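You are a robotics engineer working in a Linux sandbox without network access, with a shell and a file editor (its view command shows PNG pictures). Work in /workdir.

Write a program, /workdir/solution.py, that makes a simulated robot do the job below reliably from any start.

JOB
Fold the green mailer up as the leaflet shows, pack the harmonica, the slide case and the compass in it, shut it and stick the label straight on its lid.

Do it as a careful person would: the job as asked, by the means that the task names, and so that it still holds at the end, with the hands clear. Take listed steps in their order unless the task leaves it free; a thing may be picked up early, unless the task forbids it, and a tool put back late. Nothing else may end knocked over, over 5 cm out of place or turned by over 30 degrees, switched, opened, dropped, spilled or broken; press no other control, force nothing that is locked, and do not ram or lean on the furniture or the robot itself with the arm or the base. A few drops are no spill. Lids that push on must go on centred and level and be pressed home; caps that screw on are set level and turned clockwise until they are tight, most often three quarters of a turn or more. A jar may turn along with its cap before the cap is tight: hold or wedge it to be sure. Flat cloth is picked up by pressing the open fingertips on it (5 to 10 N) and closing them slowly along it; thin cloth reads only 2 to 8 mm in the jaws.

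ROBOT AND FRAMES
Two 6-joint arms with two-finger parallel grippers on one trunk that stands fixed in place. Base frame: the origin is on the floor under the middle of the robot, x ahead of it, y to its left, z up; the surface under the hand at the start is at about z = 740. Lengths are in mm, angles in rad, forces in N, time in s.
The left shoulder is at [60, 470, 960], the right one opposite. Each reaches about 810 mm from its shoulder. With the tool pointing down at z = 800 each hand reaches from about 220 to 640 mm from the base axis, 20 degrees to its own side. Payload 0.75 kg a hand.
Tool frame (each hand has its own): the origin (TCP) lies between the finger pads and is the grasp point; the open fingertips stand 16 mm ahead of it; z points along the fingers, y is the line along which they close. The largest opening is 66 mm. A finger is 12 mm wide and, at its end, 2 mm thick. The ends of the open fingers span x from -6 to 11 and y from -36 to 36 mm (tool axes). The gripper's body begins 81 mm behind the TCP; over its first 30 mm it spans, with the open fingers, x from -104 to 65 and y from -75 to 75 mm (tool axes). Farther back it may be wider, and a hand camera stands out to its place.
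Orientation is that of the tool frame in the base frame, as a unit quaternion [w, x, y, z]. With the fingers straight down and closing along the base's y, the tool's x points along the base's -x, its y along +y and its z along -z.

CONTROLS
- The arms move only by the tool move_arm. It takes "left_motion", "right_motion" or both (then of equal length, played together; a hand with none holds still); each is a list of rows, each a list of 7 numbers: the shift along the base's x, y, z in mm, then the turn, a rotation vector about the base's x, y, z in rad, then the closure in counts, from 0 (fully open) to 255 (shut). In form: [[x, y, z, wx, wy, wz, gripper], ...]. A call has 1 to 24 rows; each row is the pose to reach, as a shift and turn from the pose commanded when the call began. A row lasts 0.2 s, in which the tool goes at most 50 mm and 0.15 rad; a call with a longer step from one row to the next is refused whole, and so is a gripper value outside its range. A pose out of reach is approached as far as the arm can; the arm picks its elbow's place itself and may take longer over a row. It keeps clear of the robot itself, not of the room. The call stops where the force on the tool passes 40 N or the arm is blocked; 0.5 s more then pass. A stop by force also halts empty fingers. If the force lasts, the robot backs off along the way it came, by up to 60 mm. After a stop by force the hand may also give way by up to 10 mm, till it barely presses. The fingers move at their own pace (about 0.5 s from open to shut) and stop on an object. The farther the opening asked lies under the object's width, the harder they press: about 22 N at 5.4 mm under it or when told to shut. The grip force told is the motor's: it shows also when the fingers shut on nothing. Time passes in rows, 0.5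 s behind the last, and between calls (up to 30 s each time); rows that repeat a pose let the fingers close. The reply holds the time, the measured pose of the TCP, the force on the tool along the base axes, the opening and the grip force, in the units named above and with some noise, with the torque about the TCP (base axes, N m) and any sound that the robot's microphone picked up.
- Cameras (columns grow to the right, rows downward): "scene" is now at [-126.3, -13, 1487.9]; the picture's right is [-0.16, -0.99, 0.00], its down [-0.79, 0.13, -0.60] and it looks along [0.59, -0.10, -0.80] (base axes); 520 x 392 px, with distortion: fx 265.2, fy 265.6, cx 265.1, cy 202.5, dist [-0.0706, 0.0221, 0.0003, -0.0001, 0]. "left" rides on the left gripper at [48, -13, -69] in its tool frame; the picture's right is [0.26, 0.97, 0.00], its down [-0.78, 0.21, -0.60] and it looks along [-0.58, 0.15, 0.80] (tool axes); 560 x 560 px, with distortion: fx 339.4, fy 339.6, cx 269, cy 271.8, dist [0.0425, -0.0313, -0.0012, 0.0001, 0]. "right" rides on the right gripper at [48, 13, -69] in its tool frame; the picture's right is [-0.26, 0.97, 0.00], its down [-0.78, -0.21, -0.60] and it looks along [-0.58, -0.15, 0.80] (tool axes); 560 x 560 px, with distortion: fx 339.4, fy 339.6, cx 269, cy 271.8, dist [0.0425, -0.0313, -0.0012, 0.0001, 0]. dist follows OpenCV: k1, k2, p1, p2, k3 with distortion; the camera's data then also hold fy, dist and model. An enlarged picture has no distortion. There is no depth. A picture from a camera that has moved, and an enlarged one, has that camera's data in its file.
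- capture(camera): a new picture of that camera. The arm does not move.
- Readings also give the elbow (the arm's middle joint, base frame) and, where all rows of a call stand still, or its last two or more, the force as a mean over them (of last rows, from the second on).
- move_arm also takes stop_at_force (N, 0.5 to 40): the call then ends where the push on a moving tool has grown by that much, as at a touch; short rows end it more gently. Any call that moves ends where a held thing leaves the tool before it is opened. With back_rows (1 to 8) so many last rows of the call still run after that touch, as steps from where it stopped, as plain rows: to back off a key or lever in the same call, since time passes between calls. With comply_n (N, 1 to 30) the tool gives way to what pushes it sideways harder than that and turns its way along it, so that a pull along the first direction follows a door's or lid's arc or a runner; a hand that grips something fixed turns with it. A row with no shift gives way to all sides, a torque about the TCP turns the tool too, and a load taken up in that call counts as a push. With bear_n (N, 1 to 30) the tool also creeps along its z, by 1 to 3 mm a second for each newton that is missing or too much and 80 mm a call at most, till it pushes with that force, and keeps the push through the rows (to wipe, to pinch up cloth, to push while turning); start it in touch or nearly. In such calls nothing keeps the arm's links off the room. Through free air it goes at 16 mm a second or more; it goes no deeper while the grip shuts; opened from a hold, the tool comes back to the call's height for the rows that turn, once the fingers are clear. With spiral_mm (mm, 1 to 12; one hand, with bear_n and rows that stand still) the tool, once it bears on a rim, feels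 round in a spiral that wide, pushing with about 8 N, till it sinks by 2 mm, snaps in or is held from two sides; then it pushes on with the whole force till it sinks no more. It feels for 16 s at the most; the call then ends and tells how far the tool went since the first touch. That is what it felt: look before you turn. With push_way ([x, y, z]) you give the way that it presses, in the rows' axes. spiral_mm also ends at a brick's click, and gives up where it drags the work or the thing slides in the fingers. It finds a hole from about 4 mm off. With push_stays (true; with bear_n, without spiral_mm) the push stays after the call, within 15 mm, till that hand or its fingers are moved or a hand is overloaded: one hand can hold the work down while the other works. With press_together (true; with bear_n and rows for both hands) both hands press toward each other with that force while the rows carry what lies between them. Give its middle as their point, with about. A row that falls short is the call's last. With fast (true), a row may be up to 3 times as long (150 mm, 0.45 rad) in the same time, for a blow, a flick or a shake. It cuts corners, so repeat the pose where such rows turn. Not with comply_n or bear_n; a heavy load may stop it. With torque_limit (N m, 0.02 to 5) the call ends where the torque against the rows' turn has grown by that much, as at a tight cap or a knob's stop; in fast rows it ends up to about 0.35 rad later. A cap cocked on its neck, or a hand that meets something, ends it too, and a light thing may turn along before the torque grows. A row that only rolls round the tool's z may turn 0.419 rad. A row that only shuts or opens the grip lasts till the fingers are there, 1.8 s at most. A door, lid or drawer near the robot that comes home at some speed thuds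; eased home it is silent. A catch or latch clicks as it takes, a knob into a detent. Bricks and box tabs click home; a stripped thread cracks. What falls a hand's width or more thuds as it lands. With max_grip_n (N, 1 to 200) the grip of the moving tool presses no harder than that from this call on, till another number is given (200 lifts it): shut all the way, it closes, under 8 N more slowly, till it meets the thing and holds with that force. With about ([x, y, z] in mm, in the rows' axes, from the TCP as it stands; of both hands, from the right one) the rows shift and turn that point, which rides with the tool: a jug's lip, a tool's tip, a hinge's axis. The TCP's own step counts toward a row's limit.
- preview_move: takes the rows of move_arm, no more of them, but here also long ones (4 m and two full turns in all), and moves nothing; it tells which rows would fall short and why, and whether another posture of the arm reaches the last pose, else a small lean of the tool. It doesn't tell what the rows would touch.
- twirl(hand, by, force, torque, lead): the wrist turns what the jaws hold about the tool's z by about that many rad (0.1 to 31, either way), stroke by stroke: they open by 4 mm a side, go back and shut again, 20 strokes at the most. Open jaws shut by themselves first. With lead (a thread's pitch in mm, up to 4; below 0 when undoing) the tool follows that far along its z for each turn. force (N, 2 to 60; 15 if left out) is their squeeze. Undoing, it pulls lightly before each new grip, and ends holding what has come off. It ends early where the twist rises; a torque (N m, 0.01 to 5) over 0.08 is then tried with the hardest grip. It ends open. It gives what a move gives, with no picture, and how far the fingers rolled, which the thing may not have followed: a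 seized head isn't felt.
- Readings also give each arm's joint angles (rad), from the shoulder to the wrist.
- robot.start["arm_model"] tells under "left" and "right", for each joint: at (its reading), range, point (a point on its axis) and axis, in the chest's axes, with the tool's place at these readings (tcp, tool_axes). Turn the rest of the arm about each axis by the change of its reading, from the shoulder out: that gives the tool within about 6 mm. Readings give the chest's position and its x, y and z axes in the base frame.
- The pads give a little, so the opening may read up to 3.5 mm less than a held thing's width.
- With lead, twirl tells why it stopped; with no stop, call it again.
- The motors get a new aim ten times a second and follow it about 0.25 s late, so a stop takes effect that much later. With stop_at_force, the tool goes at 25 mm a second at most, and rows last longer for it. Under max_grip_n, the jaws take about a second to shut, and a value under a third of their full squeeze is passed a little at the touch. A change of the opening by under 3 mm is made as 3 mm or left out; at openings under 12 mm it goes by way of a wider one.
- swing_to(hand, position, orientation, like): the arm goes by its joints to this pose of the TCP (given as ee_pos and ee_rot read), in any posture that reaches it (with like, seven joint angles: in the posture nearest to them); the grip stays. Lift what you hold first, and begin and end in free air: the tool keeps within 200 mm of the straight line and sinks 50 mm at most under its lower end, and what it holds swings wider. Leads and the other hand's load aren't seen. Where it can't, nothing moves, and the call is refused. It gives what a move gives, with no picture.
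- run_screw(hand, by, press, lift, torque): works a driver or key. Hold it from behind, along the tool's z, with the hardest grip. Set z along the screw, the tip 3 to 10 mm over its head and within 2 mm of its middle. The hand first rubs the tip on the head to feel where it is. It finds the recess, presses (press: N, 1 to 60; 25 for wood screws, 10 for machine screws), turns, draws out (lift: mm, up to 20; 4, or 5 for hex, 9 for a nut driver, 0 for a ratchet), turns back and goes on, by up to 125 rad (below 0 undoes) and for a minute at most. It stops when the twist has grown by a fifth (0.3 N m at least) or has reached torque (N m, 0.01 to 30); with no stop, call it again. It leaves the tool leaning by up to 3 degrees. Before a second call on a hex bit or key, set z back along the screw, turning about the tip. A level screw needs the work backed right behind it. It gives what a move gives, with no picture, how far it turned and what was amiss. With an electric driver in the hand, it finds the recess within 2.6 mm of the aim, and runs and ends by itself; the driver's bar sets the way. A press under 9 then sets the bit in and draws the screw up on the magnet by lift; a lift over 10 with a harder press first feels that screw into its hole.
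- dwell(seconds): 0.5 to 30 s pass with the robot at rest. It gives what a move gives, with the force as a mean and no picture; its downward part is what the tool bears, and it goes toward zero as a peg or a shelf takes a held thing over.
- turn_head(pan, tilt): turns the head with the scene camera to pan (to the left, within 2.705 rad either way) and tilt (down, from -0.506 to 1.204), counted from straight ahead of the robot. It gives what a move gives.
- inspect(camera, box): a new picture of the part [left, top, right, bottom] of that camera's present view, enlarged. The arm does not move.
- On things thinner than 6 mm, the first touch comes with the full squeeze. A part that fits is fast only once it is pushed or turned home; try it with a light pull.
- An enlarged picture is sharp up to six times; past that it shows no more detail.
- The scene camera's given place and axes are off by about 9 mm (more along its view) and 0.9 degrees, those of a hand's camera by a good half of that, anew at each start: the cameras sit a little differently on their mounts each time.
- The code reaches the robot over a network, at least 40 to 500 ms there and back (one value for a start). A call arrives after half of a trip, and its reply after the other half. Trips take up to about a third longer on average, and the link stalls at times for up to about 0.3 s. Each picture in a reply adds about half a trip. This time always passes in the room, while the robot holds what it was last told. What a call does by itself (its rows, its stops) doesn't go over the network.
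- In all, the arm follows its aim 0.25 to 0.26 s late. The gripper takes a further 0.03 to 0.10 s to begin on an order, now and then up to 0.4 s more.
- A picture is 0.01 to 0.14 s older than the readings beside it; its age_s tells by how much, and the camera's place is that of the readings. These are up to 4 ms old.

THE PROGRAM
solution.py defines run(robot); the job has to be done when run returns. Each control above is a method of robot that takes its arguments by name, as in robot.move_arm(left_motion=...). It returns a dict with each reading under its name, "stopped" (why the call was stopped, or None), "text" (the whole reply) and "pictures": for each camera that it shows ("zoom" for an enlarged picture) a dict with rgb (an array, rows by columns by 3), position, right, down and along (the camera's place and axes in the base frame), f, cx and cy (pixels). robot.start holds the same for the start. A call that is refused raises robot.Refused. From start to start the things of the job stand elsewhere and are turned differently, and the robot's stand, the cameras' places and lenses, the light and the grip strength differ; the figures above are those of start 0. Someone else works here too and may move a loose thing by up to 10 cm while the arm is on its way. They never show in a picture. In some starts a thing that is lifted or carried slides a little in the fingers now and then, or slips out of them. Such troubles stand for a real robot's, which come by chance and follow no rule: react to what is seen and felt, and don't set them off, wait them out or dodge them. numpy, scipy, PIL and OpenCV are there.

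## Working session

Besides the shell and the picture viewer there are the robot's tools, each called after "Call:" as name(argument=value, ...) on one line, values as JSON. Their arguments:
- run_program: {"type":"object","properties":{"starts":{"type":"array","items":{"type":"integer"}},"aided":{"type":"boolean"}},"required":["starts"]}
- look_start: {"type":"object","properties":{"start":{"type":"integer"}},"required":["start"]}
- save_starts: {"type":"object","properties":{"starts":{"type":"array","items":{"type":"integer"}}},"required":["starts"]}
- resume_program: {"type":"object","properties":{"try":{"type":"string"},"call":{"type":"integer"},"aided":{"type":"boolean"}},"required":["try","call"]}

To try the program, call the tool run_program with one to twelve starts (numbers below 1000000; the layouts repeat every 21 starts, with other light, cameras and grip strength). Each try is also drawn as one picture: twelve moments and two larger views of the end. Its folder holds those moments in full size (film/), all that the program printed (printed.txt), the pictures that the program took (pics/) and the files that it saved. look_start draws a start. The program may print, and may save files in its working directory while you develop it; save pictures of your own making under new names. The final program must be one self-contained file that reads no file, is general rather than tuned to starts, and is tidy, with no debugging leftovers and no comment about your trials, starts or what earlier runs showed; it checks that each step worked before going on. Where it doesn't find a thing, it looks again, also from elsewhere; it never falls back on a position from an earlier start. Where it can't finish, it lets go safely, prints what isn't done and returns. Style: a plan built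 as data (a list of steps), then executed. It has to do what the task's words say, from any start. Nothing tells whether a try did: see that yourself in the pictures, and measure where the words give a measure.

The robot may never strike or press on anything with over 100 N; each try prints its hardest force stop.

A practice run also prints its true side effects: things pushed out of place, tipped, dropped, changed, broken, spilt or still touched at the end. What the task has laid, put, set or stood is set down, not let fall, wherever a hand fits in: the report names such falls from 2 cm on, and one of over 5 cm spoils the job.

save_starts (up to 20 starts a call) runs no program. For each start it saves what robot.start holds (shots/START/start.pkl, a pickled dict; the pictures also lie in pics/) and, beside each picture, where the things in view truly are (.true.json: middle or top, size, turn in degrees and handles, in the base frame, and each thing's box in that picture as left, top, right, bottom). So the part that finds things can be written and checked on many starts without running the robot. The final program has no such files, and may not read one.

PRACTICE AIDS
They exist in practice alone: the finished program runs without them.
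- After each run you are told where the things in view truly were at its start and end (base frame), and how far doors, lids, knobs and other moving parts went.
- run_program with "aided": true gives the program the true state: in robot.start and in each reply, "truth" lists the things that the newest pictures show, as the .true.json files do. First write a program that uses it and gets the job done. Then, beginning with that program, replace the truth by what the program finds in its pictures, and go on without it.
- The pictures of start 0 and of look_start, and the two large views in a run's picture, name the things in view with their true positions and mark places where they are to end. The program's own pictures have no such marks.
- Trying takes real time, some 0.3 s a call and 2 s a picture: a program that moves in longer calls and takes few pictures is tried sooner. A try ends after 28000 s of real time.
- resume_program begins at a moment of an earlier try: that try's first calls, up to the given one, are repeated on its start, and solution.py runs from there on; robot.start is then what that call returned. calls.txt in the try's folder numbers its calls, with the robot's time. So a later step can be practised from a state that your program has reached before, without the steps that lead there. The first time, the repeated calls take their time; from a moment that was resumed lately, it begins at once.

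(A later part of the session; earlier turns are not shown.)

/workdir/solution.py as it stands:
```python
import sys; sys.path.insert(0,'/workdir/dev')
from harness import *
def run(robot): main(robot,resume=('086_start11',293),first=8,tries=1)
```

Call:
resume_program(try="086_start11", call=293, aided=true)

```text
start 11: the program ran to its end; ended at 801 s after 85 calls; force stops 0; side effects: none; picture: runs/087_start11/film.png
truly, at the start (base frame, mm): green mailer middle [356.0, -4.0, 741.0], turned -90.0 degrees; harmonica middle [379.0, -297.0, 757.0], turned 5.0 degrees; green mailer inside top [360.0, -4.0, 743.0], turned -90.0 degrees; slide case middle [365.0, -468.0, 756.0], turned 6.0 degrees; compass middle [402.0, -382.0, 756.0], turned -18.0 degrees; label middle [367.0, 372.0, 815.0], turned -97.0 degrees; green mailer front wall middle [271.0, -4.0, 741.0], turned to 0.0 degrees (shut 90.0, open 0.0); green mailer left front ear middle [272.0, 116.0, 741.0], turned to -0.0 degrees (shut 90.0, open 0.0); green mailer left outer wall middle [357.0, 123.0, 741.0], turned to -0.0 degrees (shut 90.0, open 0.0); green mailer right front ear middle [271.0, -123.0, 741.0], turned to -0.0 degrees (shut 90.0, open 0.0); green mailer back wall middle [442.0, -5.0, 741.0], turned to -0.0 degrees (shut 90.0, open 0.0); green mailer right outer wall middle [355.0, -132.0, 741.0], turned to -0.0 degrees (shut 90.0, open 0.0); green mailer left wall top middle [357.0, 156.0, 741.0], turned to 0.0 degrees (shut 90.0, open 0.0); green mailer left back ear middle [441.0, 115.0, 741.0], turned to 0.0 degrees (shut 90.0, open 0.0); green mailer right wall top middle [355.0, -164.0, 741.0], turned to 0.0 degrees (shut 90.0, open 0.0); green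 mailer left inner wall middle [357.0, 187.0, 741.0], turned to 0.0 degrees (shut 90.0, open 0.0)
truly, at the end (base frame, mm): green mailer middle [403.0, -75.0, 741.0], turned -88.0 degrees; harmonica middle [379.0, -297.0, 757.0], turned 5.0 degrees; green mailer inside top [407.0, -74.0, 743.0], turned -88.0 degrees; slide case middle [365.0, -468.0, 756.0], turned 6.0 degrees; compass middle [402.0, -382.0, 756.0], turned -18.0 degrees; label middle [367.0, 372.0, 815.0], turned -97.0 degrees; label feeder middle [412.0, 366.0, 777.0], turned -97.0 degrees; keepsake board middle [382.0, -382.0, 744.0], turned 2.0 degrees; green mailer right lid wing middle [465.0, -181.0, 855.0], turned to -0.5 degrees (shut 90.0, open 0.0); green mailer right wall top middle [406.0, -170.0, 799.0], turned to 93.4 degrees (shut 90.0, open 0.0); green mailer right outer wall middle [406.0, -173.0, 771.0], turned to 89.5 degrees (shut 90.0, open 0.0); green mailer right inner wall middle [406.0, -166.0, 771.0], turned to 85.9 degrees (shut 90.0, open 0.0); green mailer tuck flap middle [463.0, -73.0, 935.0], turned to -0.0 degrees (shut 90.0, open 0.0); green mailer left inner wall middle [398.0, 78.0, 817.0], turned to 9.3 degrees (shut 90.0, open 0.0); green mailer lid middle [462.0, -73.0, 854.0], turned to -0.1 degrees (shut 90.0, open 0.0); green mailer front wall middle [347.0, -76.0, 770.0], turned to 90.2 degrees (shut 90.0, open 0.0)
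truly, parts that move: green mailer front wall turns from 90 (shut) to 0 (open) degrees: 0 at the start, 0 to 90.5 on the way, 90.2 at the end; green mailer left front ear turns from 90 (shut) to 0 (open) degrees: -0 at the start, -0 to 102.3 on the way, 89.9 at the end; green mailer left outer wall turns from 90 (shut) to 0 (open) degrees: -0 at the start, -0 to 90.5 on the way, 66 at the end; green mailer right front ear turns from 90 (shut) to 0 (open) degrees: -0 at the start, -0 to 90.2 on the way, 89.5 at the end; green mailer back wall turns from 90 (shut) to 0 (open) degrees: -0 at the start, -0 to 89 on the way, 89 at the end; green mailer right outer wall turns from 90 (shut) to 0 (open) degrees: -0 at the start, -0 to 90.5 on the way, 89.5 at the end; green mailer left wall top turns from 90 (shut) to 0 (open) degrees: 0 at the start, -8.3 to 14.8 on the way, 2.1 at the end; green mailer left back ear turns from 90 (shut) to 0 (open) degrees: 0 at the start, 0 to 98.8 on the way, 89.7 at the end
Trouble while trying to lock the left side: the side wall's tabs did not take
FAILED 9 lock the left side @339 403,-75,-88.3 d[ 2.   0.7 -0.2] F=89/? B=89/? lfe=90/? lbe=92/? lo=13/? lr=114/-1+9 rfe=95/89 rbe=92/89 ro=90/89 rr=180/93+85
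```

```bash
cd /workdir; grep -E "PEEK|END|click|stopped|lr=" runs/087_start11/trace.txt | cut -c1-170
```

```text
324 LOOK 400,-16,-89.2 d[ 0.5 -0.1 -0.2] F=90/90 B=88/88 lfe=90/? lbe=92/? lr=12/0+12 rfe=90/89 rbe=90/89 ro=90/89 rr=180/79+100 
329 PEEK 90 li=15 lt=6 lo=90 rt=79 ro=89 rfe=89 ri=100 rbe=89 F=90 x=402 y=-15 yaw=-89
331 PEEK c0 li=13 lt=2 lo=81 lfe=89 lbe=91 rfe=89 ri=100 B=88 F=90 x=398 y=-36 yaw=-90
333 PEEK c1 li=13 lo=77 lfe=89 lbe=91 rfe=89 ri=100 B=88 F=90 x=398 y=-43 yaw=-90
335 PEEK creased li=9 lo=60 lfe=89 lbe=91 rfe=89 ri=100 B=88 F=90 x=397 y=-45 yaw=-90
339 LOOK 398,-47,-89.4 d[ 2.7 -0.6  0.6] F=88/90 B=89/88 lfe=90/89 lbe=92/91 lo=41/? lr=17/-1+9 rfe=90/89 rbe=90/89 ro=90/89 rr=180/79+100 
339 END 8 crease the left side True 398,-47,-89.4 d[ 2.7 -0.6  0.6] F=88/90 B=89/88 lfe=90/89 lbe=92/91 lo=41/? lr=17/-1+9 rfe=90/89 rbe=90/89 ro=90/89 rr=180/79+100
345 LOOK 399,-48,-89.6 d[ 1.9 -0.3  0.4] F=89/? B=88/? lfe=90/? lbe=92/? lo=41/? lr=17/0+9 rfe=90/89 rbe=90/89 ro=90/89 rr=180/79+100 
353 PEEK level li=9 lt=-4 lo=84 lfe=89 rt=90 lbe=91 ro=89 rfe=89 ri=90 rbe=89 x=400 y=-49 yaw=-90
355 PEEK 32 li=8 lt=-4 lo=90 lfe=90 rt=94 lbe=91 ro=90 rfe=89 ri=86 rbe=89 x=400 y=-51 yaw=-90
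357 PEEK 24 li=6 lt=-6 lo=90 lfe=91 rt=94 lbe=91 ro=90 rfe=90 ri=86 rbe=90 x=400 y=-52 yaw=-90
359 PEEK shut lt=-8 lo=90 lfe=90 rt=94 lbe=89 ro=90 rfe=90 ri=85 rbe=90 x=401 y=-53 yaw=-90
361 PEEK 5 lt=-8 lo=90 lfe=90 rt=94 lbe=89 ro=90 rfe=90 ri=85 rbe=90 x=401 y=-53 yaw=-90
363 PEEK -2 li=4 lt=-3 lo=90 lfe=90 rt=94 lbe=89 ro=90 rfe=90 ri=85 rbe=90 x=401 y=-53 yaw=-90
365 PEEK -8 li=8 lo=90 lfe=90 rt=94 lbe=89 ro=90 rfe=90 ri=85 rbe=90 x=401 y=-53 yaw=-90
367 PEEK -14 li=8 lt=7 lo=90 lfe=90 rt=94 lbe=89 ro=90 rfe=90 ri=85 rbe=90 x=401 y=-53 yaw=-90
378 LOOK 403,-75,-88.3 d[ 2.   0.7 -0.2] F=89/? B=89/? lfe=90/? lbe=92/? lo=13/? lr=114/-1+9 rfe=95/89 rbe=92/89 ro=90/89 rr=180/93+85 
378 END 9 lock the left side False 403,-75,-88.3 d[ 2.   0.7 -0.2] F=89/? B=89/? lfe=90/? lbe=92/? lo=13/? lr=114/-1+9 rfe=95/89 rbe=92/89 ro=90/89 rr=180/93+85
```

```bash
cd /workdir && wc -l src/*.py && cat dev/harness.py dev/tr.sh
```

```text
   89 src/00_head.py
  102 src/10_mailer.py
  357 src/20_arms.py
  146 src/30_vision.py
   94 src/35_calibration.py
  139 src/40_things.py
  143 src/50_job.py
   54 src/55_survey.py
  116 src/60_handling.py
  203 src/65_walls.py
  102 src/70_sides.py
   72 src/75_packing.py
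   71 src/80_lid.py
   57 src/85_label.py
   56 src/90_plan.py
 1801 total
"""logging proxy, truth comparison and snapshots round the program in src/"""
import sys,pickle,re,copy,traceback,time; sys.path.insert(0,'/workdir/dev')
import numpy as np, build
P=build.module(write=False)
np.set_printoptions(precision=1,suppress=True,linewidth=200)
NAMES={'front wall':'front','back wall':'back','lid':'lid','tuck flap':'flap'}
for h in ('left','right'):
    NAMES.update({h+' front ear':h+' front ear',h+' back ear':h+' back ear',h+' outer wall':h+' outer',h+' lid wing':h+' wing',h+' wall top':h+' rim',h+' inner wall':h+' inner'})
def ab(k): return {'front':'F','back':'B','lid':'L','flap':'T'}.get(k) or (k[0]+'t' if k.endswith('rim') else ''.join(w[0] for w in k.split()))
class Proxy:
    def __init__(s,robot,n=0):
        s.r=robot; s.start=robot.start; s.Refused=robot.Refused; s.n=n; s.log=[]; s.T={}; s.job=None; s.last=dict(robot.start); s.out=open('trace.txt','w'); s.pics=0; s.truth(robot.start)
    def truth(s,r):
        for t in r.get('truth') or []: s.T[t['name'].replace('green mailer ','')]={**t,'n':s.n}
    def trace(s,*a): print(s.n,*a,file=s.out,flush=True)
    def __getattr__(s,name):
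        def call(**kw):
            fr=[f for f in traceback.extract_stack() if f.filename=='prog' or f.filename.endswith('solution.py')]
            where='>'.join('%s:%d'%(f.name,f.lineno) for f in fr if f.name not in('run','send','play','move','together','push','set_order','swing','go','travel','call','<module>','attempt','carry_out'))
            r=getattr(s.r,name)(**kw); s.n+=1; s.truth(r); s.last.update(r); J=s.job
            e=dict(n=s.n,name=name,where=where,time=r.get('time'),text=r['text'],T=copy.deepcopy(s.T) if r.get('truth') else None,pictures={k:{a:b for a,b in v.items() if a!='rgb'} for k,v in r.get('pictures',{}).items()},kw={k:v for k,v in kw.items() if 'motion' not in k})
            if J is not None:
                e.update(state=dict(J.state),scene_error=J.scene_error,errors={k:a.errors for k,a in J.rig.arms.items()},joints={k:np.delete(s.last[h+'_joint angles'],2) for k,h in P.HAND.items()},things=dict((k,tuple(v)) for k,v in J.things.items()),leaflet=J.leaflet[:,0].min(initial=999),shift=getattr(J,'shift',None))
            s.log.append(e)
            extra=' | '.join(l for l in r['text'].split('\n') if l.startswith(('stopped','heard')) or 'out of reach' in l).replace('; the commanded pose is now the measured one','')
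            if name in('move_arm','dwell') and J is not None:
                t=''
                for k,h in P.HAND.items():
                    if name=='dwell' or h+'_motion' in kw:
                        a=copy.copy(J.rig.arms[k]); a.read(r); Rb=P.frame(J.pose)[0]; tip=a.true_aim().tip
                        t+=' |%s %s e%s f%s w%.0f/%.0f'%(h[0],P.to_local(J.pose,tip).round().astype(int),(Rb.T@(tip-a.aim.tip)).round(1),(Rb.T@r[h+'_ft_force']).round().astype(int),r[h+'_width'],r[h+'_grasp_force'])
                s.trace('%.0f'%r['time'],where,t,extra)
            elif name!='swing_to' or extra: s.trace(name,where,extra)
            if extra and 'left the tool' not in extra and 'click' not in extra: print(s.n,where,extra[:150])
            return r
        return call
    def true_state(s):
        o={NAMES[k]:t['now'] for k,t in s.T.items() if k in NAMES and t['n']==s.n and 'now' in t}
        t=s.T.get('green mailer')
        if t: o.update(x=t['centre'][0],y=t['centre'][1],yaw=t['yaw'],tilt=t['tilt'])
        return o
    def compare(s,state):
        o=s.true_state(); sh=getattr(s.job,'shift',np.zeros(3))
        t='%.0f,%.0f,%.1f'%tuple(state[k] for k in P.POSE)
        if 'x' not in o: return t+' '+' '.join('%s=%.0f'%(ab(k),state[k]) for k in P.FOLDS if abs(state[k])>3)
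        t+=' d%s%s '%((np.array([state[k]-o[k] for k in P.POSE])-sh),' TILT%d'%o['tilt'] if o['tilt'] else '')
        for k in P.FOLDS:
            w='%d+%d'%(o.get(k[:-4]+'rim',-1),o.get(k[:-4]+'inner',-1)) if 'roll' in k else '%d'%o[k] if k in o else '?'
            if abs(state[k])>3 or w not in('?','0','-1','1','0+0','-1+-1','2','-2'): t+='%s=%.0f/%s '%(ab(k),state[k],w)
        return t
def start(robot,resume=None):
    """returns the job; resume=(run folder, call)"""
    px=Proxy(robot,resume[1] if resume else 0)
    if resume:
        job=P.Job.__new__(P.Job); job.__dict__.update(pickle.load(open('/workdir/runs/%s/snap_%d.pkl'%resume,'rb'))); job.robot=job.rig.robot=px
        for h in P.HAND.values():
            if h+'_width' not in px.last: px.last.update(job.last)
    else: job=P.Job(px)
    px.job=job; return job
def snap(job,tag=''):
    px=job.robot; job.robot=job.rig.robot=None; job.last={k:v for k,v in px.last.items() if k not in('pictures','arm_model')}
    pickle.dump(dict(job.__dict__),open('snap_%d.pkl'%px.n,'wb')); job.robot=job.rig.robot=px; px.trace('SNAP',tag)
def finish(job): pickle.dump(job.robot.log,open('log.pkl','wb'))
_look=P.Job.look
def look(job,*a,**k):
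    _look(job,*a,**k); job.robot.trace('LOOK',job.robot.compare(job.state))
P.Job.look=look
def peek(job,tag=''):
    job.zoom(P.card_points(job.pose,job.state),70); o=job.robot.true_state()
    t=' '.join('%s=%d'%(ab(k) if k not in('x','y','yaw','tilt') else k,v) for k,v in o.items() if abs(v)>=2); job.robot.trace('PEEK',tag,t); return t
P.peek=peek
def true_pose(job):
    import blank
    T={k:v for k,v in job.robot.T.items() if v['n']==job.robot.n}; T['green mailer']=job.robot.T['green mailer']; p=blank.truepose(T); return np.array([p[0],p[1],np.degrees(p[2])])
def main(robot,resume=None,first=0,last=99,tries=None,before=None):
    job=start(robot,resume); px=job.robot
    if tries: P.TRIES=tries
    try:
        if before: before(job)
        for i,step in enumerate(P.PLAN):
            if not first<=i<=last: continue
            snap(job,'%d %s'%(i,step.aim)); n=px.n; ok=P.carry_out(job,step)
            if i==0 and ok:
                job.look()
                if px.T: job.shift=np.array([job.state[k] for k in P.POSE])-true_pose(job)
            line=[l for l in open('trace.txt') if ' LOOK ' in l][-1].split('LOOK')[1].strip()
            px.trace('END',i,step.aim,ok,line)
            if not ok: print('FAILED',i,step.aim,'@%d'%n,line); break
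        else: print('ok to',min(last,len(P.PLAN)-1),'@%d'%px.n,line)
        snap(job,'end')
    finally: finish(job)
#!/bin/bash
# tr.sh run from to : compact trace
awk -v a=$2 -v b=${3:-99999} '$1>=a && $1<=b' /workdir/runs/$1/trace.txt | grep -vE "^[0-9]+ (inspect|capture)" | sed -E 's/^([0-9]+) [0-9]+ ([a-z_]+:[0-9]+>)*/\1 /; s/>wait:[0-9]+//; s/\[ +/[/g; s/ +/ /g; s/\. / /g; s/\.\]/]/g' | cut -c1-190
```

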